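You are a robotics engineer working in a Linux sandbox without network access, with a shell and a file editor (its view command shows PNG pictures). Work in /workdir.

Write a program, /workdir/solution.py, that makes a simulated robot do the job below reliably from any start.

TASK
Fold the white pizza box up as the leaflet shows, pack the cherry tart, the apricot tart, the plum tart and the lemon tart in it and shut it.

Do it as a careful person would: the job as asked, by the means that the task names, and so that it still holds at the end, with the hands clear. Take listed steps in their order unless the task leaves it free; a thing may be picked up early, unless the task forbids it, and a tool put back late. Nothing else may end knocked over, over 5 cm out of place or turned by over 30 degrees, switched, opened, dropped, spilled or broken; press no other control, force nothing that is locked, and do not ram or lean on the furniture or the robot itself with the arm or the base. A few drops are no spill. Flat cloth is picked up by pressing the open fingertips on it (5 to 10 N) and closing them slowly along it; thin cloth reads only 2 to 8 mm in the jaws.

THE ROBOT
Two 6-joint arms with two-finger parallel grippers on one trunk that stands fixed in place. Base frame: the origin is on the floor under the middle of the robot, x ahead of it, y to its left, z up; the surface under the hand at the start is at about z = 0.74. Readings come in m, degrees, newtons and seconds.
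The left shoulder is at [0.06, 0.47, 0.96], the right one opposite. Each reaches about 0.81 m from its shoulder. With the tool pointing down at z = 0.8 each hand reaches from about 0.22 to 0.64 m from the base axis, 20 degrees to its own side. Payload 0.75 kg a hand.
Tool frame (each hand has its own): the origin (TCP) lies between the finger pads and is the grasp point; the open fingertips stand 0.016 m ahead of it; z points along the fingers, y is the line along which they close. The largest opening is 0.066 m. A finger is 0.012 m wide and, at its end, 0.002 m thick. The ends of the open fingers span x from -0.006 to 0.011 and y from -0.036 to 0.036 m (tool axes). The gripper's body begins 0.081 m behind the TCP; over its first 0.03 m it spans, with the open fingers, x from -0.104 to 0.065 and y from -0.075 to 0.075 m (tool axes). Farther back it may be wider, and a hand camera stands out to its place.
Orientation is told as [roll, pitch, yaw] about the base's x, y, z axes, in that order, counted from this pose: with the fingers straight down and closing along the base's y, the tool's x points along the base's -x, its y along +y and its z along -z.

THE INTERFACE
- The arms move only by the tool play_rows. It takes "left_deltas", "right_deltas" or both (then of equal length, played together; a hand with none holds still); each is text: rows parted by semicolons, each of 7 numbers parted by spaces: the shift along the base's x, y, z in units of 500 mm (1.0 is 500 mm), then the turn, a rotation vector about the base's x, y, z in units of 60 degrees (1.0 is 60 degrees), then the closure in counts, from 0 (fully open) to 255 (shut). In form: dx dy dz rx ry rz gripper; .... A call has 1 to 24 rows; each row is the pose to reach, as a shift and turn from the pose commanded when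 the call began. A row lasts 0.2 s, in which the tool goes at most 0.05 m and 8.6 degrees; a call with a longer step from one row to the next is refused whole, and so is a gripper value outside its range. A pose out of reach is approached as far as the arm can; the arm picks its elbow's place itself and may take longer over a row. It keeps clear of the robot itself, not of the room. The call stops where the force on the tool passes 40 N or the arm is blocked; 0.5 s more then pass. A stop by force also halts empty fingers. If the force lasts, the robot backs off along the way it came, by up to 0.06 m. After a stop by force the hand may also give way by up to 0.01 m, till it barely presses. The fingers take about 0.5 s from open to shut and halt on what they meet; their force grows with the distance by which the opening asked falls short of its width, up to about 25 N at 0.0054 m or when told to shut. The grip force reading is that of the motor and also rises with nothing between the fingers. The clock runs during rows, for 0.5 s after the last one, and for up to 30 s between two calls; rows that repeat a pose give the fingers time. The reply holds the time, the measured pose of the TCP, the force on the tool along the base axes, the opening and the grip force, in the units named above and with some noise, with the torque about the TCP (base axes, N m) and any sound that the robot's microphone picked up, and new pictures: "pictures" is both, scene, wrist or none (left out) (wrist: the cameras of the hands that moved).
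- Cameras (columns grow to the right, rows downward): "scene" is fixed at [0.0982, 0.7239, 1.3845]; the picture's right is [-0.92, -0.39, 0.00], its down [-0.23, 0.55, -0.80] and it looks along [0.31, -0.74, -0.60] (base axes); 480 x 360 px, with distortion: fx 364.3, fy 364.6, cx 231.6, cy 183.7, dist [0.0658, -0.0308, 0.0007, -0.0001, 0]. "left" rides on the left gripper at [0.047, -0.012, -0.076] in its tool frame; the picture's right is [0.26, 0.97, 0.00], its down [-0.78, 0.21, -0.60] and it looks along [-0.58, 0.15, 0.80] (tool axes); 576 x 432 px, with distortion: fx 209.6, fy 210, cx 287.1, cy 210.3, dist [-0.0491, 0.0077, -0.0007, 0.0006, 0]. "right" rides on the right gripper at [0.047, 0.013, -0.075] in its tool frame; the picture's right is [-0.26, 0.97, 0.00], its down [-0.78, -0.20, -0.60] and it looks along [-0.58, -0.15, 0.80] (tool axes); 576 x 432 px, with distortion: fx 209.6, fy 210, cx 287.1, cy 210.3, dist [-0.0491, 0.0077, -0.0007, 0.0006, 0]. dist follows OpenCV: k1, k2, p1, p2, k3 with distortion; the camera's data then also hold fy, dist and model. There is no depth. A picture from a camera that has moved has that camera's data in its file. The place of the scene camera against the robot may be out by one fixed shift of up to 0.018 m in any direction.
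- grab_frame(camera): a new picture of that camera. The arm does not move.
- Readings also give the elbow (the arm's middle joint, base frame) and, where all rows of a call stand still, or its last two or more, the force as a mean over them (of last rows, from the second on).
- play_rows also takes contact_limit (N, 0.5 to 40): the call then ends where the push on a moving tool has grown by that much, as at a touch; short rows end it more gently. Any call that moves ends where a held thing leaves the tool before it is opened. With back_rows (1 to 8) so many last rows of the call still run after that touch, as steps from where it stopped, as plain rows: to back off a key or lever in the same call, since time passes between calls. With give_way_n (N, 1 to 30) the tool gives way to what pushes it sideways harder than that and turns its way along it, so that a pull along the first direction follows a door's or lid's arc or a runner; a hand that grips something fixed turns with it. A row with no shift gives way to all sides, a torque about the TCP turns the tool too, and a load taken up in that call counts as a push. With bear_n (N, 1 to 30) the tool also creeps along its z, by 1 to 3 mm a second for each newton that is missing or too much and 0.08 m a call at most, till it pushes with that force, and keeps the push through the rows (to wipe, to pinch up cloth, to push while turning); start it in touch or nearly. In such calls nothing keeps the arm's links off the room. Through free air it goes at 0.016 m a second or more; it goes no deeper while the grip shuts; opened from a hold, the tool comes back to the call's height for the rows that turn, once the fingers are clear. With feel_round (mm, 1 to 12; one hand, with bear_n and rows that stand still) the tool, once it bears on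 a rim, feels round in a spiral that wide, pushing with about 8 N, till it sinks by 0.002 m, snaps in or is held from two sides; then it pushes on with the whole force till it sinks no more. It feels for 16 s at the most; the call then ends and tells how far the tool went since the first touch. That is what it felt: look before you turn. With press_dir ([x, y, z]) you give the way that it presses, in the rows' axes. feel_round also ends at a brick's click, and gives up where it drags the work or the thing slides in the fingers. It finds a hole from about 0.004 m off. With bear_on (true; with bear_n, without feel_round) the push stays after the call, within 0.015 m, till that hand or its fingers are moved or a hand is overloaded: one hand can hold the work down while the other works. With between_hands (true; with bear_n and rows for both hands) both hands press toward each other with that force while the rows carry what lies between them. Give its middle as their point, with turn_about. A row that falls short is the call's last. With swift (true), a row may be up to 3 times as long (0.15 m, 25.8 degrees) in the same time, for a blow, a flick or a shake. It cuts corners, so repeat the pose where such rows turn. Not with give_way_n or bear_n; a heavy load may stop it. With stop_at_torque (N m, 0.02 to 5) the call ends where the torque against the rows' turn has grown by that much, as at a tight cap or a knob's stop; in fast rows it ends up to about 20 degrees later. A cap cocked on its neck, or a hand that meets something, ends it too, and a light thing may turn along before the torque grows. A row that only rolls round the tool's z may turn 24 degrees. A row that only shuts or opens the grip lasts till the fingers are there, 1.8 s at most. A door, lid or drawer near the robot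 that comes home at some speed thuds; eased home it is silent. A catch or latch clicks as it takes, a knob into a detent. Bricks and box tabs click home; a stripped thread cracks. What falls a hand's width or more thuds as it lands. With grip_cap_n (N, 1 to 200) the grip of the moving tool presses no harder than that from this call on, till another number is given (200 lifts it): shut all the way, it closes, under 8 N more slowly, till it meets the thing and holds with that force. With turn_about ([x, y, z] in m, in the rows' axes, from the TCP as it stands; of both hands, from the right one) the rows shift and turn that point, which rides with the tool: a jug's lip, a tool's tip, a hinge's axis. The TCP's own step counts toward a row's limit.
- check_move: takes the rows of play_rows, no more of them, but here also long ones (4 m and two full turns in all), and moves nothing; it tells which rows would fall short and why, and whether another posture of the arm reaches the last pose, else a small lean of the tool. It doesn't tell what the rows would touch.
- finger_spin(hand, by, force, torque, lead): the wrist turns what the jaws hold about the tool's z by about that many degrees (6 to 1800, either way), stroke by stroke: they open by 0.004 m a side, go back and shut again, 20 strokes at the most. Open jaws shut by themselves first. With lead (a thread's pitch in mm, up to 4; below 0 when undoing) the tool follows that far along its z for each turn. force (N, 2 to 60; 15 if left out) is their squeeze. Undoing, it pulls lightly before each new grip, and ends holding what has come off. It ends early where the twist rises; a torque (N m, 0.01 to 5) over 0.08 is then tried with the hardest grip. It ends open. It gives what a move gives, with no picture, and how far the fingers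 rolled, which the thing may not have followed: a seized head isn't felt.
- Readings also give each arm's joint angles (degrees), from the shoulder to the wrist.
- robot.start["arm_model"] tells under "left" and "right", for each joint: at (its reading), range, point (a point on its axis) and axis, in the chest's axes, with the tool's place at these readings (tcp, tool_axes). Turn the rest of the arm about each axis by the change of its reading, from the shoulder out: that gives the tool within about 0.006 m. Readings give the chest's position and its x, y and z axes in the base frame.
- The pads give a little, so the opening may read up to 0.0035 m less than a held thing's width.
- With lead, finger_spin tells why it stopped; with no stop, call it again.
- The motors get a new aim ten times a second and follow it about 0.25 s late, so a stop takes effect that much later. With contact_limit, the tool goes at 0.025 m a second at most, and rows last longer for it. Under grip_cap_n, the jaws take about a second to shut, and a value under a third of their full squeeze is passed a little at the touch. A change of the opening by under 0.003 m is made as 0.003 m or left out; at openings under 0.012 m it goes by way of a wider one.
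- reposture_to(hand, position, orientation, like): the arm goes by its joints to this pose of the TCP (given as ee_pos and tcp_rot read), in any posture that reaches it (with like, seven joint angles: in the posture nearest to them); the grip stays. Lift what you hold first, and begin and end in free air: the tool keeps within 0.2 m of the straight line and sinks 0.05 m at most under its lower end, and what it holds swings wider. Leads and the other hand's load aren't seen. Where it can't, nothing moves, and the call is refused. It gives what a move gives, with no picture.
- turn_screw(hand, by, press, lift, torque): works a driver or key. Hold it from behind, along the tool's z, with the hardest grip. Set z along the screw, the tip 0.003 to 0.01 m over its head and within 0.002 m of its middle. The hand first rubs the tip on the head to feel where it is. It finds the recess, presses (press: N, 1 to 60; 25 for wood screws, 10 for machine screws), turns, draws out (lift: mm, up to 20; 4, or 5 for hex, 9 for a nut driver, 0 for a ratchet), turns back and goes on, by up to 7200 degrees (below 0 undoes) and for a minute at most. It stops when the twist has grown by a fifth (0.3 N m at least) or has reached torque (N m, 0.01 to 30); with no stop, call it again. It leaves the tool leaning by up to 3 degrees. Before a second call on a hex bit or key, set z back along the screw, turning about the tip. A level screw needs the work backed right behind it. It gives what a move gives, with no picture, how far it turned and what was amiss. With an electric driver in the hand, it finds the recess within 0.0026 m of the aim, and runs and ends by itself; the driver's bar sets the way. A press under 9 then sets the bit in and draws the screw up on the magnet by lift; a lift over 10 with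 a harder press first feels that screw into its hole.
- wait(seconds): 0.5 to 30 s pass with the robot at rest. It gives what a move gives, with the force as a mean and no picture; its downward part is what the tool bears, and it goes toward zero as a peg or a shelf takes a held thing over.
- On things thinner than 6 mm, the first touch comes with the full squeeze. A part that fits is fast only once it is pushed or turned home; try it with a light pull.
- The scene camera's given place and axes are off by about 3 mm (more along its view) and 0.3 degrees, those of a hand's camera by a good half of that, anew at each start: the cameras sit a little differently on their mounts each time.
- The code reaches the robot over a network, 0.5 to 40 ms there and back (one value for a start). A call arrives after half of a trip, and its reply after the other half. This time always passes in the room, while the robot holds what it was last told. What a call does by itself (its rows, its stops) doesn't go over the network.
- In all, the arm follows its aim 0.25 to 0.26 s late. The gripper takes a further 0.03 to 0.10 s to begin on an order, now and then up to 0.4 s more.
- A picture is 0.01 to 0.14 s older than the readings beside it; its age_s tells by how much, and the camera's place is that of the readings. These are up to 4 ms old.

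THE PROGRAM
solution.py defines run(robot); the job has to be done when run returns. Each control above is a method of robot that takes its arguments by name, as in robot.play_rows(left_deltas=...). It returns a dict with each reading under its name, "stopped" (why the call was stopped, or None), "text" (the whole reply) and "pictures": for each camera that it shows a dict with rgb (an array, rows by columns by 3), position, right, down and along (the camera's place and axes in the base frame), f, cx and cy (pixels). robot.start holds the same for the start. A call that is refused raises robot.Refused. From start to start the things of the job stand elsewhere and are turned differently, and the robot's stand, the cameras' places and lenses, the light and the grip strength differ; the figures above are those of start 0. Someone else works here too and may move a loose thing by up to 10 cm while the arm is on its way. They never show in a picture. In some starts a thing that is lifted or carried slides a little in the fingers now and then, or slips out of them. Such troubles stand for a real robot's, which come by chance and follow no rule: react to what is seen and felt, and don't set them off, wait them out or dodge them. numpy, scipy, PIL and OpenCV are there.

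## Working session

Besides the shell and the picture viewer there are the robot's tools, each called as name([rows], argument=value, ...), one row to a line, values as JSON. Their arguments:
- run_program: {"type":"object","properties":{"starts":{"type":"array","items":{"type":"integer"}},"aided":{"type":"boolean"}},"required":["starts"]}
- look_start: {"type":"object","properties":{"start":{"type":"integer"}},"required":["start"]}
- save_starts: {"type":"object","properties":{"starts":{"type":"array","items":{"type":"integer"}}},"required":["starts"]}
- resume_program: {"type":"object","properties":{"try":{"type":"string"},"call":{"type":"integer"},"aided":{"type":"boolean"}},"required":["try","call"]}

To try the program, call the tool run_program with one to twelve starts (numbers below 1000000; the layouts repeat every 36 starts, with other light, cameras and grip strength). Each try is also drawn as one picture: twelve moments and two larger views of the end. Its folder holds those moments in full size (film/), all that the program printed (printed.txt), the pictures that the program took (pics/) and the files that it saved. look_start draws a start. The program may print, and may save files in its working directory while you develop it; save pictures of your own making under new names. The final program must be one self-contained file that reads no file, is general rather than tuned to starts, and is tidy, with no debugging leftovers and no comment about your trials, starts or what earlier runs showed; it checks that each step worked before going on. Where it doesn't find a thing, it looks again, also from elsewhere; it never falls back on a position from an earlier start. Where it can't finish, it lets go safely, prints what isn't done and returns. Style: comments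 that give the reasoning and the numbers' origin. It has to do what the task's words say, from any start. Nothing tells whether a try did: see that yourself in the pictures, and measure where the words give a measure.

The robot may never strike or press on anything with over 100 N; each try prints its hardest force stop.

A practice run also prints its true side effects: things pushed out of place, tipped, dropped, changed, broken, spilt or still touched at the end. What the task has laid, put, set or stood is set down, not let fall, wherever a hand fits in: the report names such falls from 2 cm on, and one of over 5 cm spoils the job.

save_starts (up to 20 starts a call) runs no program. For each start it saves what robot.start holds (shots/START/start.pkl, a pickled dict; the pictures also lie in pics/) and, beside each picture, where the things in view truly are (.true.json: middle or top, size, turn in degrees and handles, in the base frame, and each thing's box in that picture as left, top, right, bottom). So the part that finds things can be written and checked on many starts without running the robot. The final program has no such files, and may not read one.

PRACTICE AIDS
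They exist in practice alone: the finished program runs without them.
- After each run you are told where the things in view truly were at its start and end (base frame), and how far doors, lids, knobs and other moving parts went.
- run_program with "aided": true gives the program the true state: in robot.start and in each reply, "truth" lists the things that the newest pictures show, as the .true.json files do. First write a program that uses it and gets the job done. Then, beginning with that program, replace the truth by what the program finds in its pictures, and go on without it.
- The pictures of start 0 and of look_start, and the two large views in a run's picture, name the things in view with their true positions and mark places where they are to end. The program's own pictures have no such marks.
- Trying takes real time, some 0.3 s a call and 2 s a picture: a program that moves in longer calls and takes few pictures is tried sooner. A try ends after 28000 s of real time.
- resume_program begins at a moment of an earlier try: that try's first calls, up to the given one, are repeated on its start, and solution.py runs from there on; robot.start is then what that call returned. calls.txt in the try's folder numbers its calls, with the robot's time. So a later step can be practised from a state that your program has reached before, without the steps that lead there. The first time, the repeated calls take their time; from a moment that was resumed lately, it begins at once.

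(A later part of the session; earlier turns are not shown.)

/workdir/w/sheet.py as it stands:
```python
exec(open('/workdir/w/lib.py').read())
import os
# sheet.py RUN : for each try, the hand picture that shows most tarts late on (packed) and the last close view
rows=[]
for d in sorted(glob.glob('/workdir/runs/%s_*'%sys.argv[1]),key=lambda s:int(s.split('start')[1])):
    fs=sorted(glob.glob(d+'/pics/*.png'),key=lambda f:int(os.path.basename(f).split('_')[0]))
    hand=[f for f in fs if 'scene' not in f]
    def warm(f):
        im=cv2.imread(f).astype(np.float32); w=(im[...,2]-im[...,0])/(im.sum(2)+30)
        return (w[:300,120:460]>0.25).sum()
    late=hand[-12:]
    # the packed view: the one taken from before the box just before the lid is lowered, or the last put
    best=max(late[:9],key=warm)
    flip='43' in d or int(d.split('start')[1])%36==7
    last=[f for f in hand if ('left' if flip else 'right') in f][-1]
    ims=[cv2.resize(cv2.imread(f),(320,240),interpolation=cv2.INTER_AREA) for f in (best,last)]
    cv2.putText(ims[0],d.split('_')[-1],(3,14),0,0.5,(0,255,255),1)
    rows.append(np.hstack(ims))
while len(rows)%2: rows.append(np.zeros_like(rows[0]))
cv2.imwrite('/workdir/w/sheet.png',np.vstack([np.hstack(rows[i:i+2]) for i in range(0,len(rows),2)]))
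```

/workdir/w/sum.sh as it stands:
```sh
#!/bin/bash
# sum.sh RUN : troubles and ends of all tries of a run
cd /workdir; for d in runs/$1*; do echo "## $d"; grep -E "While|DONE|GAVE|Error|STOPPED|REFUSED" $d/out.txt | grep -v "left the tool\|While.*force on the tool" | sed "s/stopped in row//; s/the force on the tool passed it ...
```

run_program(starts=[150,151,152,153,154,155,156,157,158,159,160,161], aided=true)

```text
start 150: the program ran to its end; ended at 1341 s after 776 calls; force stops 2, the hardest at 40 N; side effects: none; picture: runs/148_start150/film.png
truly, at the start (base frame, m): white pizza box middle [0.36, -0.021, 0.741], turned 14.0 degrees; cherry tart middle [0.297, 0.38, 0.751], turned -155.0 degrees; white pizza box inside top [0.36, -0.019, 0.743], turned 14.0 degrees; apricot tart middle [0.497, -0.394, 0.751], turned -89.0 degrees; plum tart middle [0.618, 0.338, 0.751], turned 84.0 degrees; lemon tart middle [0.584, -0.266, 0.751], turned 89.0 degrees; white pizza box right lid wing middle [0.407, 0.237, 0.741], turned to 0.0 degrees (shut 90.0, open 0.0); white pizza box lid middle [0.305, 0.209, 0.741], turned to 0.0 degrees (shut 90.0, open 0.0); white pizza box back wall middle [0.332, 0.097, 0.741], turned to -0.0 degrees (shut 90.0, open 0.0); white pizza box right back ear middle [0.444, 0.123, 0.741], turned to 0.0 degrees (shut 90.0, open 0.0); white pizza box lid flap middle [0.279, 0.317, 0.741], turned to 0.0 degrees (shut 90.0, open 0.0); white pizza box left lid wing middle [0.201, 0.187, 0.741], turned to 0.0 degrees (shut 90.0, open 0.0); white pizza box left back ear middle [0.22, 0.069, 0.741], turned to 0.0 degrees (shut 90.0, open 0.0); white pizza box left side middle [0.248, -0.048, 0.741], turned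 to 0.0 degrees (shut 90.0, open 0.0); white pizza box left front ear middle [0.276, -0.167, 0.741], turned to -0.0 degrees (shut 90.0, open 0.0); white pizza box right side middle [0.473, 0.006, 0.741], turned to 0.0 degrees (shut 90.0, open 0.0)
truly, at the end (base frame, m): white pizza box inside top [0.416, -0.034, 0.743], turned -1.0 degrees; white pizza box wall top middle [0.414, -0.129, 0.79], turned to 84.5 degrees (shut 90.0, open 0.0); white pizza box front wall middle [0.414, -0.132, 0.766], turned to 89.4 degrees (shut 90.0, open 0.0); white pizza box inner wall middle [0.414, -0.125, 0.767], turned to 94.7 degrees (shut 90.0, open 0.0); white pizza box back wall middle [0.417, 0.062, 0.766], turned to 87.5 degrees (shut 90.0, open 0.0)
truly, parts that move: white pizza box right lid wing turns from 90 (shut) to 0 (open) degrees: 0 at the start, 0 to 158.8 on the way, 87.8 at the end; white pizza box lid turns from 90 (shut) to 0 (open) degrees: 0 at the start, -1.3 to 94.5 on the way, 94.5 at the end; white pizza box back wall turns from 90 (shut) to 0 (open) degrees: -0 at the start, -0.4 to 90.5 on the way, 87.5 at the end; white pizza box right back ear turns from 90 (shut) to 0 (open) degrees: 0 at the start, -7.9 to 168.6 on the way, 90 at the end; white pizza box lid flap turns from 90 (shut) to 0 (open) degrees: 0 at the start, 0 to 107.6 on the way, 85.1 at the end; white pizza box left lid wing turns from 90 (shut) to 0 (open) degrees: 0 at the start, 0 to 162.1 on the way, 87.8 at the end; white pizza box left back ear turns from 90 (shut) to 0 (open) degrees: 0 at the start, -9 to 169.1 on the way, 89.6 at the end; white pizza box left side turns from 90 (shut) to 0 (open) degrees: 0 at the start, 0 to 141.4 on the way, 89.6 at the end

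start 151: the program ran to its end; ended at 1381 s after 807 calls; force stops 0; side effects: none; picture: runs/148_start151/film.png
truly, at the start (base frame, m): white pizza box middle [0.466, 0.008, 0.741], turned -176.0 degrees; cherry tart middle [0.402, 0.375, 0.751], turned -140.0 degrees; white pizza box inside top [0.466, 0.006, 0.743], turned -176.0 degrees; apricot tart middle [0.303, -0.55, 0.751], turned 148.0 degrees; plum tart middle [0.541, 0.276, 0.751], turned 121.0 degrees; lemon tart middle [0.259, -0.217, 0.751], turned 74.0 degrees; white pizza box right front ear middle [0.342, 0.122, 0.741], turned to -0.0 degrees (shut 90.0, open 0.0); white pizza box wall top middle [0.456, 0.155, 0.741], turned to -0.0 degrees (shut 90.0, open 0.0); white pizza box front wall middle [0.458, 0.128, 0.741], turned to -0.0 degrees (shut 90.0, open 0.0); white pizza box inner wall middle [0.454, 0.182, 0.741], turned to 0.0 degrees (shut 90.0, open 0.0); white pizza box right side middle [0.35, 0.0, 0.741], turned to 0.0 degrees (shut 90.0, open 0.0); white pizza box right back ear middle [0.358, -0.12, 0.741], turned to 0.0 degrees (shut 90.0, open 0.0); white pizza box right lid wing middle [0.375, -0.238, 0.741], turned to 0.0 degrees (shut 90.0, open 0.0); white pizza box left front ear middle [0.573, 0.137, 0.741], turned to -0.0 degrees (shut 90.0, open 0.0); white pizza box back wall middle [0.473, -0.113, 0.741], turned to -0.0 degrees (shut 90.0, open 0.0); white pizza box lid middle [0.481, -0.228, 0.741], turned to 0.0 degrees (shut 90.0, open 0.0)
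truly, at the end (base frame, m): white pizza box middle [0.417, 0.031, 0.741], turned -179.0 degrees; white pizza box inside top [0.417, 0.029, 0.743], turned -179.0 degrees; white pizza box wall top middle [0.415, 0.124, 0.79], turned to 87.8 degrees (shut 90.0, open 0.0); white pizza box front wall middle [0.415, 0.128, 0.766], turned to 89.4 degrees (shut 90.0, open 0.0); white pizza box inner wall middle [0.415, 0.121, 0.766], turned to 91.4 degrees (shut 90.0, open 0.0); white pizza box back wall middle [0.419, -0.067, 0.766], turned to 87.5 degrees (shut 90.0, open 0.0)
truly, parts that move: white pizza box right front ear turns from 90 (shut) to 0 (open) degrees: -0 at the start, -10.8 to 147.3 on the way, 89.6 at the end; white pizza box wall top turns from 90 (shut) to 0 (open) degrees: -0 at the start, -0.5 to 104.9 on the way, 87.8 at the end; white pizza box front wall turns from 90 (shut) to 0 (open) degrees: -0 at the start, -0.2 to 91.5 on the way, 89.4 at the end; white pizza box inner wall turns from 90 (shut) to 0 (open) degrees: 0 at the start, 0 to 108.5 on the way, 91.4 at the end; white pizza box right side turns from 90 (shut) to 0 (open) degrees: 0 at the start, 0 to 141.5 on the way, 89.6 at the end; white pizza box right back ear turns from 90 (shut) to 0 (open) degrees: 0 at the start, -10.9 to 167.5 on the way, 89.4 at the end; white pizza box right lid wing turns from 90 (shut) to 0 (open) degrees: 0 at the start, 0 to 159 on the way, 89.3 at the end; white pizza box left front ear turns from 90 (shut) to 0 (open) degrees: -0 at the start, -7.5 to 149.9 on the way, 89.6 at the end

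start 152: the program ran to its end; ended at 1230 s after 704 calls; force stops 2, the hardest at 40 N; side effects: none; picture: runs/148_start152/film.png
truly, at the start (base frame, m): white pizza box middle [0.41, -0.125, 0.741], turned -2.0 degrees; cherry tart middle [0.361, 0.388, 0.751], turned -47.0 degrees; white pizza box inside top [0.41, -0.123, 0.743], turned -2.0 degrees; apricot tart middle [0.45, -0.415, 0.751], turned 57.0 degrees; plum tart middle [0.538, 0.393, 0.751], turned 169.0 degrees; lemon tart middle [0.56, -0.455, 0.751], turned -56.0 degrees; white pizza box front wall middle [0.405, -0.246, 0.741], turned to -0.0 degrees (shut 90.0, open 0.0); white pizza box wall top middle [0.404, -0.273, 0.741], turned to -0.0 degrees (shut 90.0, open 0.0); white pizza box left lid wing middle [0.313, 0.118, 0.741], turned to 0.0 degrees (shut 90.0, open 0.0); white pizza box inner wall middle [0.403, -0.3, 0.741], turned to 0.0 degrees (shut 90.0, open 0.0); white pizza box lid middle [0.418, 0.111, 0.741], turned to 0.0 degrees (shut 90.0, open 0.0); white pizza box left front ear middle [0.289, -0.243, 0.741], turned to -0.0 degrees (shut 90.0, open 0.0); white pizza box left back ear middle [0.299, -0.001, 0.741], turned to 0.0 degrees (shut 90.0, open 0.0); white pizza box back wall middle [0.414, -0.004, 0.741], turned to -0.0 degrees (shut 90.0, open 0.0); white pizza box right front ear middle [0.52, -0.252, 0.741], turned to -0.0 degrees (shut 90.0, open 0.0); white pizza box lid flap middle [0.423, 0.222, 0.741], turned to 0.0 degrees (shut 90.0, open 0.0)
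truly, at the end (base frame, m): white pizza box inside top [0.412, -0.045, 0.743], turned -2.0 degrees; white pizza box wall top middle [0.408, -0.14, 0.79], turned to 84.7 degrees (shut 90.0, open 0.0); white pizza box front wall middle [0.408, -0.143, 0.766], turned to 89.4 degrees (shut 90.0, open 0.0); white pizza box inner wall middle [0.408, -0.136, 0.767], turned to 94.6 degrees (shut 90.0, open 0.0)
truly, parts that move: white pizza box front wall turns from 90 (shut) to 0 (open) degrees: -0 at the start, -0.2 to 90.5 on the way, 89.4 at the end; white pizza box wall top turns from 90 (shut) to 0 (open) degrees: -0 at the start, -0.1 to 111.8 on the way, 84.7 at the end; white pizza box left lid wing turns from 90 (shut) to 0 (open) degrees: 0 at the start, 0 to 161.6 on the way, 88.3 at the end; white pizza box inner wall turns from 90 (shut) to 0 (open) degrees: 0 at the start, 0 to 108.3 on the way, 94.6 at the end; white pizza box lid turns from 90 (shut) to 0 (open) degrees: 0 at the start, -1.4 to 94.6 on the way, 94.6 at the end; white pizza box left front ear turns from 90 (shut) to 0 (open) degrees: -0 at the start, -9.5 to 145.1 on the way, 89.6 at the end; white pizza box left back ear turns from 90 (shut) to 0 (open) degrees: 0 at the start, -9.6 to 163.9 on the way, 89.5 at the end; white pizza box back wall turns from 90 (shut) to 0 (open) degrees: -0 at the start, -0.7 to 90.5 on the way, 87.5 at the end

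start 153: the program ran to its end; ended at 1391 s after 813 calls; force stops 0; side effects: none; picture: runs/148_start153/film.png
truly, at the start (base frame, m): white pizza box middle [0.467, -0.075, 0.741], turned 30.0 degrees; cherry tart middle [0.284, 0.322, 0.751], turned -102.0 degrees; white pizza box inside top [0.466, -0.074, 0.743], turned 30.0 degrees; apricot tart middle [0.272, -0.454, 0.751], turned -13.0 degrees; plum tart middle [0.498, 0.282, 0.751], turned 88.0 degrees; lemon tart middle [0.567, -0.411, 0.751], turned -80.0 degrees; white pizza box left lid wing middle [0.254, 0.078, 0.741], turned to 0.0 degrees (shut 90.0, open 0.0); white pizza box left front ear middle [0.429, -0.239, 0.741], turned to -0.0 degrees (shut 90.0, open 0.0); white pizza box left back ear middle [0.306, -0.03, 0.741], turned to 0.0 degrees (shut 90.0, open 0.0); white pizza box lid middle [0.347, 0.129, 0.741], turned to 0.0 degrees (shut 90.0, open 0.0); white pizza box left side middle [0.367, -0.134, 0.741], turned to 0.0 degrees (shut 90.0, open 0.0); white pizza box back wall middle [0.406, 0.029, 0.741], turned to -0.0 degrees (shut 90.0, open 0.0); white pizza box lid flap middle [0.291, 0.224, 0.741], turned to 0.0 degrees (shut 90.0, open 0.0); white pizza box front wall middle [0.528, -0.179, 0.741], turned to -0.0 degrees (shut 90.0, open 0.0); white pizza box wall top middle [0.542, -0.203, 0.741], turned to -0.0 degrees (shut 90.0, open 0.0); white pizza box inner wall middle [0.555, -0.226, 0.741], turned to 0.0 degrees (shut 90.0, open 0.0)
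truly, at the end (base frame, m): white pizza box inside top [0.408, -0.034, 0.743], turned -4.0 degrees; white pizza box wall top middle [0.401, -0.129, 0.79], turned to 83.8 degrees (shut 90.0, open 0.0); white pizza box front wall middle [0.401, -0.132, 0.766], turned to 89.4 degrees (shut 90.0, open 0.0); white pizza box inner wall middle [0.401, -0.125, 0.767], turned to 95.3 degrees (shut 90.0, open 0.0); white pizza box back wall middle [0.416, 0.061, 0.766], turned to 87.5 degrees (shut 90.0, open 0.0)
truly, parts that move: white pizza box left lid wing turns from 90 (shut) to 0 (open) degrees: 0 at the start, 0 to 158.9 on the way, 87.8 at the end; white pizza box left front ear turns from 90 (shut) to 0 (open) degrees: -0 at the start, -8.4 to 150.2 on the way, 89.6 at the end; white pizza box left back ear turns from 90 (shut) to 0 (open) degrees: 0 at the start, -8.5 to 162.2 on the way, 89.6 at the end; white pizza box lid turns from 90 (shut) to 0 (open) degrees: 0 at the start, -2.5 to 94.6 on the way, 94.6 at the end; white pizza box left side turns from 90 (shut) to 0 (open) degrees: 0 at the start, 0 to 141.3 on the way, 89.6 at the end; white pizza box back wall turns from 90 (shut) to 0 (open) degrees: -0 at the start, -1 to 90.5 on the way, 87.5 at the end; white pizza box lid flap turns from 90 (shut) to 0 (open) degrees: 0 at the start, 0 to 107.6 on the way, 85.1 at the end; white pizza box front wall turns from 90 (shut) to 0 (open) degrees: -0 at the start, -0.2 to 90.4 on the way, 89.4 at the end

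start 154: the program ran to its end; ended at 1221 s after 707 calls; force stops 1, the hardest at 40 N; side effects: none; picture: runs/148_start154/film.png
truly, at the start (base frame, m): white pizza box middle [0.432, -0.053, 0.741], turned 10.0 degrees; cherry tart middle [0.443, 0.393, 0.751], turned 131.0 degrees; white pizza box inside top [0.432, -0.051, 0.743], turned 10.0 degrees; apricot tart middle [0.433, -0.47, 0.751], turned 135.0 degrees; plum tart middle [0.68, 0.244, 0.751], turned -71.0 degrees; lemon tart middle [0.567, -0.39, 0.751], turned -132.0 degrees; white pizza box left back ear middle [0.297, 0.045, 0.741], turned to 0.0 degrees (shut 90.0, open 0.0); white pizza box left lid wing middle [0.286, 0.164, 0.741], turned to 0.0 degrees (shut 90.0, open 0.0); white pizza box back wall middle [0.411, 0.066, 0.741], turned to -0.0 degrees (shut 90.0, open 0.0); white pizza box lid middle [0.39, 0.18, 0.741], turned to 0.0 degrees (shut 90.0, open 0.0); white pizza box left front ear middle [0.34, -0.194, 0.741], turned to -0.0 degrees (shut 90.0, open 0.0); white pizza box inner wall middle [0.463, -0.225, 0.741], turned to 0.0 degrees (shut 90.0, open 0.0); white pizza box wall top middle [0.458, -0.199, 0.741], turned to -0.0 degrees (shut 90.0, open 0.0); white pizza box front wall middle [0.454, -0.172, 0.741], turned to -0.0 degrees (shut 90.0, open 0.0); white pizza box right lid wing middle [0.494, 0.201, 0.741], turned to 0.0 degrees (shut 90.0, open 0.0); white pizza box left side middle [0.318, -0.073, 0.741], turned to 0.0 degrees (shut 90.0, open 0.0)
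truly, at the end (base frame, m): white pizza box inside top [0.411, -0.04, 0.743], turned -3.0 degrees; white pizza box wall top middle [0.405, -0.135, 0.79], turned to 88.2 degrees (shut 90.0, open 0.0); white pizza box front wall middle [0.405, -0.139, 0.766], turned to 89.4 degrees (shut 90.0, open 0.0); white pizza box inner wall middle [0.405, -0.132, 0.766], turned to 91.0 degrees (shut 90.0, open 0.0)
truly, parts that move: white pizza box left back ear turns from 90 (shut) to 0 (open) degrees: 0 at the start, -9 to 163.7 on the way, 89.6 at the end; white pizza box left lid wing turns from 90 (shut) to 0 (open) degrees: 0 at the start, 0 to 162.3 on the way, 87.9 at the end; white pizza box back wall turns from 90 (shut) to 0 (open) degrees: -0 at the start, -0.5 to 90.5 on the way, 87.5 at the end; white pizza box lid turns from 90 (shut) to 0 (open) degrees: 0 at the start, -1.3 to 94.6 on the way, 94.6 at the end; white pizza box left front ear turns from 90 (shut) to 0 (open) degrees: -0 at the start, -8.9 to 146.7 on the way, 89.6 at the end; white pizza box inner wall turns from 90 (shut) to 0 (open) degrees: 0 at the start, 0 to 100.6 on the way, 91 at the end; white pizza box wall top turns from 90 (shut) to 0 (open) degrees: -0 at the start, -0.4 to 104.3 on the way, 88.2 at the end; white pizza box front wall turns from 90 (shut) to 0 (open) degrees: -0 at the start, -0.2 to 90.5 on the way, 89.4 at the end

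start 155: the program ran to its end; ended at 1246 s after 702 calls; force stops 0; side effects: none; picture: runs/148_start155/film.png
truly, at the start (base frame, m): white pizza box middle [0.327, -0.037, 0.741], turned 29.0 degrees; cherry tart middle [0.229, 0.396, 0.751], turned 72.0 degrees; white pizza box inside top [0.327, -0.035, 0.743], turned 29.0 degrees; apricot tart middle [0.435, -0.352, 0.751], turned -98.0 degrees; plum tart middle [0.384, 0.301, 0.751], turned -84.0 degrees; lemon tart middle [0.341, -0.356, 0.751], turned 24.0 degrees; white pizza box inner wall middle [0.412, -0.19, 0.741], turned to 0.0 degrees (shut 90.0, open 0.0); white pizza box wall top middle [0.399, -0.166, 0.741], turned to -0.0 degrees (shut 90.0, open 0.0); white pizza box front wall middle [0.386, -0.142, 0.741], turned to -0.0 degrees (shut 90.0, open 0.0); white pizza box left front ear middle [0.286, -0.2, 0.741], turned to -0.0 degrees (shut 90.0, open 0.0); white pizza box right back ear middle [0.37, 0.124, 0.741], turned to 0.0 degrees (shut 90.0, open 0.0); white pizza box right lid wing middle [0.304, 0.224, 0.741], turned to 0.0 degrees (shut 90.0, open 0.0); white pizza box right front ear middle [0.488, -0.088, 0.741], turned to -0.0 degrees (shut 90.0, open 0.0); white pizza box back wall middle [0.269, 0.069, 0.741], turned to -0.0 degrees (shut 90.0, open 0.0); white pizza box lid middle [0.213, 0.17, 0.741], turned to -0.0 degrees (shut 90.0, open 0.0); white pizza box right side middle [0.429, 0.019, 0.741], turned to 0.0 degrees (shut 90.0, open 0.0)
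truly, at the end (base frame, m): white pizza box inside top [0.423, -0.045, 0.743], turned -4.0 degrees; white pizza box wall top middle [0.416, -0.14, 0.79], turned to 88.2 degrees (shut 90.0, open 0.0); white pizza box front wall middle [0.416, -0.143, 0.766], turned to 89.4 degrees (shut 90.0, open 0.0); white pizza box inner wall middle [0.416, -0.136, 0.766], turned to 91.0 degrees (shut 90.0, open 0.0)
truly, parts that move: white pizza box inner wall turns from 90 (shut) to 0 (open) degrees: 0 at the start, 0 to 108.3 on the way, 91 at the end; white pizza box wall top turns from 90 (shut) to 0 (open) degrees: -0 at the start, -0.3 to 105.5 on the way, 88.2 at the end; white pizza box front wall turns from 90 (shut) to 0 (open) degrees: -0 at the start, -0.2 to 90.6 on the way, 89.4 at the end; white pizza box left front ear turns from 90 (shut) to 0 (open) degrees: -0 at the start, -9.1 to 147.6 on the way, 89.6 at the end; white pizza box right back ear turns from 90 (shut) to 0 (open) degrees: 0 at the start, -8.2 to 168.6 on the way, 89.4 at the end; white pizza box right lid wing turns from 90 (shut) to 0 (open) degrees: 0 at the start, 0 to 161.1 on the way, 87.8 at the end; white pizza box right front ear turns from 90 (shut) to 0 (open) degrees: -0 at the start, -8.1 to 148.9 on the way, 89.6 at the end; white pizza box back wall turns from 90 (shut) to 0 (open) degrees: -0 at the start, -0.6 to 90.5 on the way, 87.5 at the end

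start 156: the program ran to its end; ended at 1411 s after 833 calls; force stops 0; side effects: none; picture: runs/148_start156/film.png
truly, at the start (base frame, m): white pizza box middle [0.41, -0.096, 0.741], turned -6.0 degrees; cherry tart middle [0.405, 0.335, 0.751], turned 80.0 degrees; white pizza box inside top [0.41, -0.094, 0.743], turned -6.0 degrees; apricot tart middle [0.291, -0.424, 0.751], turned -165.0 degrees; plum tart middle [0.596, 0.324, 0.751], turned -14.0 degrees; lemon tart middle [0.373, -0.407, 0.751], turned 12.0 degrees; white pizza box left back ear middle [0.308, 0.036, 0.741], turned to 0.0 degrees (shut 90.0, open 0.0); white pizza box left lid wing middle [0.33, 0.153, 0.741], turned to 0.0 degrees (shut 90.0, open 0.0); white pizza box back wall middle [0.423, 0.024, 0.741], turned to -0.0 degrees (shut 90.0, open 0.0); white pizza box lid middle [0.435, 0.139, 0.741], turned to 0.0 degrees (shut 90.0, open 0.0); white pizza box left front ear middle [0.282, -0.206, 0.741], turned to -0.0 degrees (shut 90.0, open 0.0); white pizza box left side middle [0.295, -0.084, 0.741], turned to 0.0 degrees (shut 90.0, open 0.0); white pizza box front wall middle [0.397, -0.216, 0.741], turned to -0.0 degrees (shut 90.0, open 0.0); white pizza box wall top middle [0.395, -0.243, 0.741], turned to -0.0 degrees (shut 90.0, open 0.0); white pizza box inner wall middle [0.392, -0.27, 0.741], turned to 0.0 degrees (shut 90.0, open 0.0); white pizza box lid flap middle [0.446, 0.25, 0.741], turned to 0.0 degrees (shut 90.0, open 0.0)
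truly, at the end (base frame, m): white pizza box inside top [0.417, -0.033, 0.743], turned -2.0 degrees; white pizza box wall top middle [0.414, -0.129, 0.79], turned to 87.3 degrees (shut 90.0, open 0.0); white pizza box front wall middle [0.414, -0.132, 0.766], turned to 89.4 degrees (shut 90.0, open 0.0); white pizza box inner wall middle [0.414, -0.125, 0.766], turned to 92.1 degrees (shut 90.0, open 0.0); white pizza box back wall middle [0.42, 0.062, 0.766], turned to 87.5 degrees (shut 90.0, open 0.0)
truly, parts that move: white pizza box left back ear turns from 90 (shut) to 0 (open) degrees: 0 at the start, -8.7 to 166.7 on the way, 89.5 at the end; white pizza box left lid wing turns from 90 (shut) to 0 (open) degrees: 0 at the start, 0 to 161.1 on the way, 87.8 at the end; white pizza box back wall turns from 90 (shut) to 0 (open) degrees: -0 at the start, -0.5 to 90.5 on the way, 87.5 at the end; white pizza box lid turns from 90 (shut) to 0 (open) degrees: 0 at the start, -1.4 to 94.3 on the way, 94.3 at the end; white pizza box left front ear turns from 90 (shut) to 0 (open) degrees: -0 at the start, -8.6 to 147.2 on the way, 89.6 at the end; white pizza box left side turns from 90 (shut) to 0 (open) degrees: 0 at the start, 0 to 141 on the way, 89.5 at the end; white pizza box front wall turns from 90 (shut) to 0 (open) degrees: -0 at the start, -0.2 to 90.7 on the way, 89.4 at the end; white pizza box wall top turns from 90 (shut) to 0 (open) degrees: -0 at the start, -0.2 to 109.5 on the way, 87.3 at the end

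start 157: the program ran to its end; ended at 1466 s after 831 calls; force stops 2, the hardest at 40 N; side effects: none; picture: runs/148_start157/film.png
truly, at the start (base frame, m): white pizza box middle [0.478, -0.02, 0.741], turned 18.0 degrees; cherry tart middle [0.337, 0.39, 0.751], turned 130.0 degrees; white pizza box inside top [0.477, -0.018, 0.743], turned 18.0 degrees; apricot tart middle [0.343, -0.406, 0.751], turned 6.0 degrees; plum tart middle [0.517, 0.395, 0.751], turned -109.0 degrees; lemon tart middle [0.419, -0.315, 0.751], turned -156.0 degrees; white pizza box left front ear middle [0.405, -0.171, 0.741], turned to -0.0 degrees (shut 90.0, open 0.0); white pizza box left back ear middle [0.331, 0.06, 0.741], turned to 0.0 degrees (shut 90.0, open 0.0); white pizza box left lid wing middle [0.304, 0.177, 0.741], turned to 0.0 degrees (shut 90.0, open 0.0); white pizza box left side middle [0.367, -0.055, 0.741], turned to 0.0 degrees (shut 90.0, open 0.0); white pizza box back wall middle [0.441, 0.096, 0.741], turned to -0.0 degrees (shut 90.0, open 0.0); white pizza box lid middle [0.406, 0.206, 0.741], turned to 0.0 degrees (shut 90.0, open 0.0); white pizza box front wall middle [0.514, -0.135, 0.741], turned to -0.0 degrees (shut 90.0, open 0.0); white pizza box wall top middle [0.522, -0.161, 0.741], turned to -0.0 degrees (shut 90.0, open 0.0); white pizza box lid flap middle [0.373, 0.311, 0.741], turned to 0.0 degrees (shut 90.0, open 0.0); white pizza box inner wall middle [0.531, -0.187, 0.741], turned to 0.0 degrees (shut 90.0, open 0.0)
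truly, at the end (base frame, m): white pizza box inside top [0.424, -0.042, 0.743], turned -3.0 degrees; white pizza box wall top middle [0.419, -0.137, 0.79], turned to 88.4 degrees (shut 90.0, open 0.0); white pizza box front wall middle [0.419, -0.14, 0.766], turned to 89.4 degrees (shut 90.0, open 0.0); white pizza box inner wall middle [0.42, -0.133, 0.766], turned to 90.8 degrees (shut 90.0, open 0.0)
truly, parts that move: white pizza box left front ear turns from 90 (shut) to 0 (open) degrees: -0 at the start, -9.1 to 151.3 on the way, 89.6 at the end; white pizza box left back ear turns from 90 (shut) to 0 (open) degrees: 0 at the start, -9.2 to 164.8 on the way, 89.5 at the end; white pizza box left lid wing turns from 90 (shut) to 0 (open) degrees: 0 at the start, 0 to 161.3 on the way, 87.8 at the end; white pizza box left side turns from 90 (shut) to 0 (open) degrees: 0 at the start, 0 to 141.1 on the way, 89.6 at the end; white pizza box back wall turns from 90 (shut) to 0 (open) degrees: -0 at the start, -1.2 to 90.5 on the way, 87.5 at the end; white pizza box lid turns from 90 (shut) to 0 (open) degrees: 0 at the start, -1.3 to 94.6 on the way, 94.6 at the end; white pizza box front wall turns from 90 (shut) to 0 (open) degrees: -0 at the start, -0.2 to 90.1 on the way, 89.4 at the end; white pizza box wall top turns from 90 (shut) to 0 (open) degrees: -0 at the start, -0.6 to 106.9 on the way, 88.4 at the end

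start 158: the program ran to its end; ended at 1243 s after 716 calls; force stops 0; side effects: none; picture: runs/148_start158/film.png
truly, at the start (base frame, m): white pizza box middle [0.38, -0.098, 0.741], turned 9.0 degrees; cherry tart middle [0.341, 0.334, 0.751], turned -112.0 degrees; white pizza box inside top [0.38, -0.096, 0.743], turned 9.0 degrees; apricot tart middle [0.334, -0.409, 0.751], turned 45.0 degrees; plum tart middle [0.495, 0.304, 0.751], turned -120.0 degrees; lemon tart middle [0.455, -0.398, 0.751], turned -22.0 degrees; white pizza box inner wall middle [0.408, -0.271, 0.741], turned to 0.0 degrees (shut 90.0, open 0.0); white pizza box wall top middle [0.404, -0.244, 0.741], turned to -0.0 degrees (shut 90.0, open 0.0); white pizza box front wall middle [0.399, -0.217, 0.741], turned to -0.0 degrees (shut 90.0, open 0.0); white pizza box lid middle [0.343, 0.135, 0.741], turned to 0.0 degrees (shut 90.0, open 0.0); white pizza box right front ear middle [0.514, -0.2, 0.741], turned to -0.0 degrees (shut 90.0, open 0.0); white pizza box back wall middle [0.361, 0.021, 0.741], turned to -0.0 degrees (shut 90.0, open 0.0); white pizza box left lid wing middle [0.238, 0.122, 0.741], turned to 0.0 degrees (shut 90.0, open 0.0); white pizza box left front ear middle [0.285, -0.237, 0.741], turned to -0.0 degrees (shut 90.0, open 0.0); white pizza box right lid wing middle [0.447, 0.155, 0.741], turned to 0.0 degrees (shut 90.0, open 0.0); white pizza box left back ear middle [0.247, 0.003, 0.741], turned to 0.0 degrees (shut 90.0, open 0.0)
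truly, at the end (base frame, m): white pizza box inside top [0.406, -0.036, 0.743], turned -2.0 degrees; white pizza box wall top middle [0.402, -0.131, 0.79], turned to 84.7 degrees (shut 90.0, open 0.0); white pizza box front wall middle [0.402, -0.135, 0.766], turned to 89.4 degrees (shut 90.0, open 0.0); white pizza box inner wall middle [0.402, -0.127, 0.767], turned to 94.4 degrees (shut 90.0, open 0.0); white pizza box back wall middle [0.41, 0.06, 0.766], turned to 87.5 degrees (shut 90.0, open 0.0)
truly, parts that move: white pizza box inner wall turns from 90 (shut) to 0 (open) degrees: 0 at the start, 0 to 109.2 on the way, 94.4 at the end; white pizza box wall top turns from 90 (shut) to 0 (open) degrees: -0 at the start, -0.1 to 106.1 on the way, 84.7 at the end; white pizza box front wall turns from 90 (shut) to 0 (open) degrees: -0 at the start, -0.2 to 90.2 on the way, 89.4 at the end; white pizza box lid turns from 90 (shut) to 0 (open) degrees: 0 at the start, -1.4 to 94.6 on the way, 94.6 at the end; white pizza box right front ear turns from 90 (shut) to 0 (open) degrees: -0 at the start, -8 to 146.4 on the way, 89.6 at the end; white pizza box back wall turns from 90 (shut) to 0 (open) degrees: -0 at the start, -0.4 to 90.5 on the way, 87.5 at the end; white pizza box left lid wing turns from 90 (shut) to 0 (open) degrees: 0 at the start, 0 to 161.9 on the way, 88.5 at the end; white pizza box left front ear turns from 90 (shut) to 0 (open) degrees: -0 at the start, -10.1 to 147.5 on the way, 89.6 at the end

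start 159: the program ran to its end; ended at 1364 s after 784 calls; force stops 0; side effects: none; picture: runs/148_start159/film.png
truly, at the start (base frame, m): white pizza box middle [0.462, 0.102, 0.741], turned 8.0 degrees; cherry tart middle [0.431, 0.541, 0.751], turned -93.0 degrees; white pizza box inside top [0.462, 0.104, 0.743], turned 8.0 degrees; apricot tart middle [0.498, -0.236, 0.751], turned -40.0 degrees; plum tart middle [0.614, 0.501, 0.751], turned 6.0 degrees; lemon tart middle [0.607, -0.351, 0.751], turned 52.0 degrees; white pizza box left front ear middle [0.364, -0.035, 0.741], turned to -0.0 degrees (shut 90.0, open 0.0); white pizza box wall top middle [0.482, -0.045, 0.741], turned to -0.0 degrees (shut 90.0, open 0.0); white pizza box front wall middle [0.479, -0.018, 0.741], turned to -0.0 degrees (shut 90.0, open 0.0); white pizza box left side middle [0.348, 0.086, 0.741], turned to 0.0 degrees (shut 90.0, open 0.0); white pizza box inner wall middle [0.486, -0.071, 0.741], turned to 0.0 degrees (shut 90.0, open 0.0); white pizza box left back ear middle [0.331, 0.205, 0.741], turned to 0.0 degrees (shut 90.0, open 0.0); white pizza box back wall middle [0.446, 0.222, 0.741], turned to -0.0 degrees (shut 90.0, open 0.0); white pizza box left lid wing middle [0.325, 0.325, 0.741], turned to 0.0 degrees (shut 90.0, open 0.0); white pizza box lid middle [0.43, 0.336, 0.741], turned to 0.0 degrees (shut 90.0, open 0.0); white pizza box right front ear middle [0.593, -0.004, 0.741], turned to -0.0 degrees (shut 90.0, open 0.0)
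truly, at the end (base frame, m): white pizza box inside top [0.403, -0.036, 0.743], turned -4.0 degrees; white pizza box wall top middle [0.397, -0.131, 0.79], turned to 85.5 degrees (shut 90.0, open 0.0); white pizza box front wall middle [0.396, -0.134, 0.766], turned to 89.4 degrees (shut 90.0, open 0.0); white pizza box inner wall middle [0.397, -0.127, 0.766], turned to 93.7 degrees (shut 90.0, open 0.0); white pizza box back wall middle [0.409, 0.06, 0.766], turned to 87.5 degrees (shut 90.0, open 0.0)
truly, parts that move: white pizza box left front ear turns from 90 (shut) to 0 (open) degrees: -0 at the start, -8.1 to 147.5 on the way, 89.6 at the end; white pizza box wall top turns from 90 (shut) to 0 (open) degrees: -0 at the start, -0.4 to 108.8 on the way, 85.5 at the end; white pizza box front wall turns from 90 (shut) to 0 (open) degrees: -0 at the start, -0.2 to 90.7 on the way, 89.4 at the end; white pizza box left side turns from 90 (shut) to 0 (open) degrees: 0 at the start, 0 to 140.6 on the way, 89.6 at the end; white pizza box inner wall turns from 90 (shut) to 0 (open) degrees: 0 at the start, 0 to 101.7 on the way, 93.7 at the end; white pizza box left back ear turns from 90 (shut) to 0 (open) degrees: 0 at the start, -8.2 to 168.1 on the way, 89.6 at the end; white pizza box back wall turns from 90 (shut) to 0 (open) degrees: -0 at the start, -0.6 to 90.5 on the way, 87.5 at the end; white pizza box left lid wing turns from 90 (shut) to 0 (open) degrees: 0 at the start, 0 to 155.5 on the way, 87.8 at the end

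start 160: the program ran to its end; ended at 1266 s after 732 calls; force stops 1, the hardest at 40 N; side effects: none; picture: runs/148_start160/film.png
truly, at the start (base frame, m): white pizza box middle [0.331, -0.021, 0.741], turned 5.0 degrees; cherry tart middle [0.284, 0.434, 0.751], turned 54.0 degrees; white pizza box inside top [0.331, -0.019, 0.743], turned 5.0 degrees; apricot tart middle [0.412, -0.323, 0.751], turned 23.0 degrees; plum tart middle [0.503, 0.345, 0.751], turned 16.0 degrees; lemon tart middle [0.311, -0.349, 0.751], turned 172.0 degrees; white pizza box right lid wing middle [0.416, 0.227, 0.741], turned to 0.0 degrees (shut 90.0, open 0.0); white pizza box lid middle [0.311, 0.214, 0.741], turned to 0.0 degrees (shut 90.0, open 0.0); white pizza box right back ear middle [0.436, 0.109, 0.741], turned to 0.0 degrees (shut 90.0, open 0.0); white pizza box back wall middle [0.321, 0.099, 0.741], turned to -0.0 degrees (shut 90.0, open 0.0); white pizza box lid flap middle [0.301, 0.325, 0.741], turned to 0.0 degrees (shut 90.0, open 0.0); white pizza box left lid wing middle [0.205, 0.208, 0.741], turned to 0.0 degrees (shut 90.0, open 0.0); white pizza box left back ear middle [0.206, 0.089, 0.741], turned to 0.0 degrees (shut 90.0, open 0.0); white pizza box right side middle [0.447, -0.011, 0.741], turned to 0.0 degrees (shut 90.0, open 0.0); white pizza box left front ear middle [0.227, -0.153, 0.741], turned to -0.0 degrees (shut 90.0, open 0.0); white pizza box left side middle [0.216, -0.031, 0.741], turned to 0.0 degrees (shut 90.0, open 0.0)
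truly, at the end (base frame, m): white pizza box inside top [0.41, -0.032, 0.743], turned -1.0 degrees; white pizza box wall top middle [0.409, -0.127, 0.79], turned to 84.0 degrees (shut 90.0, open 0.0); white pizza box front wall middle [0.409, -0.13, 0.766], turned to 89.4 degrees (shut 90.0, open 0.0); white pizza box inner wall middle [0.409, -0.123, 0.767], turned to 95.1 degrees (shut 90.0, open 0.0); white pizza box back wall middle [0.411, 0.064, 0.766], turned to 87.5 degrees (shut 90.0, open 0.0)
truly, parts that move: white pizza box right lid wing turns from 90 (shut) to 0 (open) degrees: 0 at the start, 0 to 159.8 on the way, 87.8 at the end; white pizza box lid turns from 90 (shut) to 0 (open) degrees: 0 at the start, -1.5 to 94.5 on the way, 94.5 at the end; white pizza box right back ear turns from 90 (shut) to 0 (open) degrees: 0 at the start, -8.1 to 168.4 on the way, 89.4 at the end; white pizza box back wall turns from 90 (shut) to 0 (open) degrees: -0 at the start, -0.5 to 90.5 on the way, 87.5 at the end; white pizza box lid flap turns from 90 (shut) to 0 (open) degrees: 0 at the start, 0 to 107.2 on the way, 85.2 at the end; white pizza box left lid wing turns from 90 (shut) to 0 (open) degrees: 0 at the start, 0 to 160.5 on the way, 87.9 at the end; white pizza box left back ear turns from 90 (shut) to 0 (open) degrees: 0 at the start, -8.7 to 165.2 on the way, 89.4 at the end; white pizza box right side turns from 90 (shut) to 0 (open) degrees: 0 at the start, 0 to 140.9 on the way, 89.6 at the end

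start 161: the program ran to its end; ended at 1261 s after 726 calls; force stops 0; side effects: none; picture: runs/148_start161/film.png
truly, at the start (base frame, m): white pizza box middle [0.372, -0.104, 0.741], turned -12.0 degrees; cherry tart middle [0.541, 0.301, 0.751], turned 111.0 degrees; white pizza box inside top [0.372, -0.103, 0.743], turned -12.0 degrees; apricot tart middle [0.298, -0.385, 0.751], turned 17.0 degrees; plum tart middle [0.218, 0.31, 0.751], turned 177.0 degrees; lemon tart middle [0.55, -0.266, 0.751], turned 175.0 degrees; white pizza box left back ear middle [0.285, 0.037, 0.741], turned to 0.0 degrees (shut 90.0, open 0.0); white pizza box left lid wing middle [0.319, 0.152, 0.741], turned to 0.0 degrees (shut 90.0, open 0.0); white pizza box back wall middle [0.397, 0.014, 0.741], turned to -0.0 degrees (shut 90.0, open 0.0); white pizza box lid middle [0.422, 0.127, 0.741], turned to 0.0 degrees (shut 90.0, open 0.0); white pizza box right front ear middle [0.459, -0.248, 0.741], turned to -0.0 degrees (shut 90.0, open 0.0); white pizza box inner wall middle [0.335, -0.276, 0.741], turned to 0.0 degrees (shut 90.0, open 0.0); white pizza box wall top middle [0.341, -0.249, 0.741], turned to -0.0 degrees (shut 90.0, open 0.0); white pizza box front wall middle [0.346, -0.223, 0.741], turned to -0.0 degrees (shut 90.0, open 0.0); white pizza box left side middle [0.259, -0.08, 0.741], turned to 0.0 degrees (shut 90.0, open 0.0); white pizza box lid flap middle [0.445, 0.235, 0.741], turned to 0.0 degrees (shut 90.0, open 0.0)
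truly, at the end (base frame, m): white pizza box inside top [0.414, -0.032, 0.743], turned -4.0 degrees; white pizza box wall top middle [0.408, -0.127, 0.79], turned to 85.6 degrees (shut 90.0, open 0.0); white pizza box front wall middle [0.408, -0.131, 0.766], turned to 89.4 degrees (shut 90.0, open 0.0); white pizza box inner wall middle [0.408, -0.123, 0.766], turned to 93.6 degrees (shut 90.0, open 0.0)
truly, parts that move: white pizza box left back ear turns from 90 (shut) to 0 (open) degrees: 0 at the start, -14.3 to 165.9 on the way, 89.4 at the end; white pizza box left lid wing turns from 90 (shut) to 0 (open) degrees: 0 at the start, 0 to 161.3 on the way, 87.8 at the end; white pizza box back wall turns from 90 (shut) to 0 (open) degrees: -0 at the start, -0.5 to 90.5 on the way, 87.9 at the end; white pizza box lid turns from 90 (shut) to 0 (open) degrees: 0 at the start, -1.3 to 94.2 on the way, 94.2 at the end; white pizza box right front ear turns from 90 (shut) to 0 (open) degrees: -0 at the start, -7.8 to 149.7 on the way, 89.6 at the end; white pizza box inner wall turns from 90 (shut) to 0 (open) degrees: 0 at the start, 0 to 108.7 on the way, 93.6 at the end; white pizza box wall top turns from 90 (shut) to 0 (open) degrees: -0 at the start, -0.1 to 106.2 on the way, 85.6 at the end; white pizza box front wall turns from 90 (shut) to 0 (open) degrees: -0 at the start, -0.2 to 91.4 on the way, 89.4 at the end
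```

```bash
cd /workdir; bash w/sum.sh 148 10; python3 w/sheet.py 148
```

```text
## runs/148_start150
      1 416 STOPPED ['bite', 'dbg_move']  4 (left hand): F 40 N 
      1 514 STOPPED ['bite', 'dbg_move']  5 (left hand): F 40 N 
      1 While packing the cherry tart: the cherry tart has been moved.
      1 DONE 772 pics 170 real 1262 {'front': 89, 'top': 84, 'inner': 95, 'back': 88, 'lid': 94, 'flap': 85, 
## runs/148_start151
      1 While placing the blank: the cherry tart has been moved.
      1 DONE 803 pics 180 real 1272 {'front': 89, 'top': 88, 'inner': 91, 'back': 88, 'lid': 95, 'flap': 85, 
## runs/148_start152
      1 409 STOPPED ['bite', 'dbg_move']  3 (left hand): F 40 N 
      1 513 STOPPED ['bite', 'dbg_move']  5 (left hand): F 40 N 
      1 DONE 700 pics 154 real 1129 {'front': 89, 'top': 85, 'inner': 95, 'back': 88, 'lid': 95, 'flap': 85, 
## runs/148_start153
      1 While folding the lid's wings: the box has slid from its station.
      1 DONE 809 pics 191 real 1302 {'front': 89, 'top': 84, 'inner': 95, 'back': 88, 'lid': 95, 'flap': 85, 
## runs/148_start154
      1 67 STOPPED ['release', 'dbg_move']  2 (right hand): F 40 N 
      1 While packing the plum tart: the plum tart has been moved.
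      1 DONE 703 pics 154 real 1137 {'front': 89, 'top': 88, 'inner': 91, 'back': 88, 'lid': 95, 'flap': 85, 
## runs/148_start155
      1 DONE 698 pics 147 real 1176 {'front': 89, 'top': 88, 'inner': 91, 'back': 88, 'lid': 95, 'flap': 85, 
## runs/148_start156
      1 While placing the blank: the cherry tart has been moved.
      1 While folding the lid's wings: the box has slid from its station.
      1 While bending the wing+: the wing+ is not between the fingers.
      1 While folding the lid's wings: the box has slid from its station.
      1 DONE 829 pics 191 real 1350 {'front': 89, 'top': 87, 'inner': 92, 'back': 88, 'lid': 94, 'flap': 85, 
## runs/148_start157
      1 187 STOPPED ['bite', 'dbg_move']  5 (right hand): F 40 N 
      1 While folding and locking the front wall: the tabs have not clicked into their slots.
      1 622 STOPPED ['bite', 'dbg_move']  5 (left hand): F 40 N 
      1 DONE 827 pics 173 real 1379 {'front': 89, 'top': 88, 'inner': 91, 'back': 88, 'lid': 95, 'flap': 85, 
## runs/148_start158
      1 DONE 712 pics 154 real 1175 {'front': 89, 'top': 85, 'inner': 94, 'back': 88, 'lid': 95, 'flap': 85, 
## runs/148_start159
      1 While folding the lid's wings: the box has slid from its station.
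      1 While packing the lemon tart: the lemon tart has been moved.
      1 DONE 780 pics 185 real 1300 {'front': 89, 'top': 86, 'inner': 94, 'back': 88, 'lid': 95, 'flap': 85, 
## runs/148_start160
      1 While placing the blank: the apricot tart has been moved.
      1 502 STOPPED ['fold_over', 'dbg_move']  5 (left hand): F 40 N 
      1 DONE 728 pics 161 real 1204 {'front': 89, 'top': 84, 'inner': 95, 'back': 88, 'lid': 94, 'flap': 85, 
## runs/148_start161
      1 DONE 722 pics 151 real 1140 {'front': 89, 'top': 86, 'inner': 94, 'back': 88, 'lid': 94, 'flap': 86, 
```

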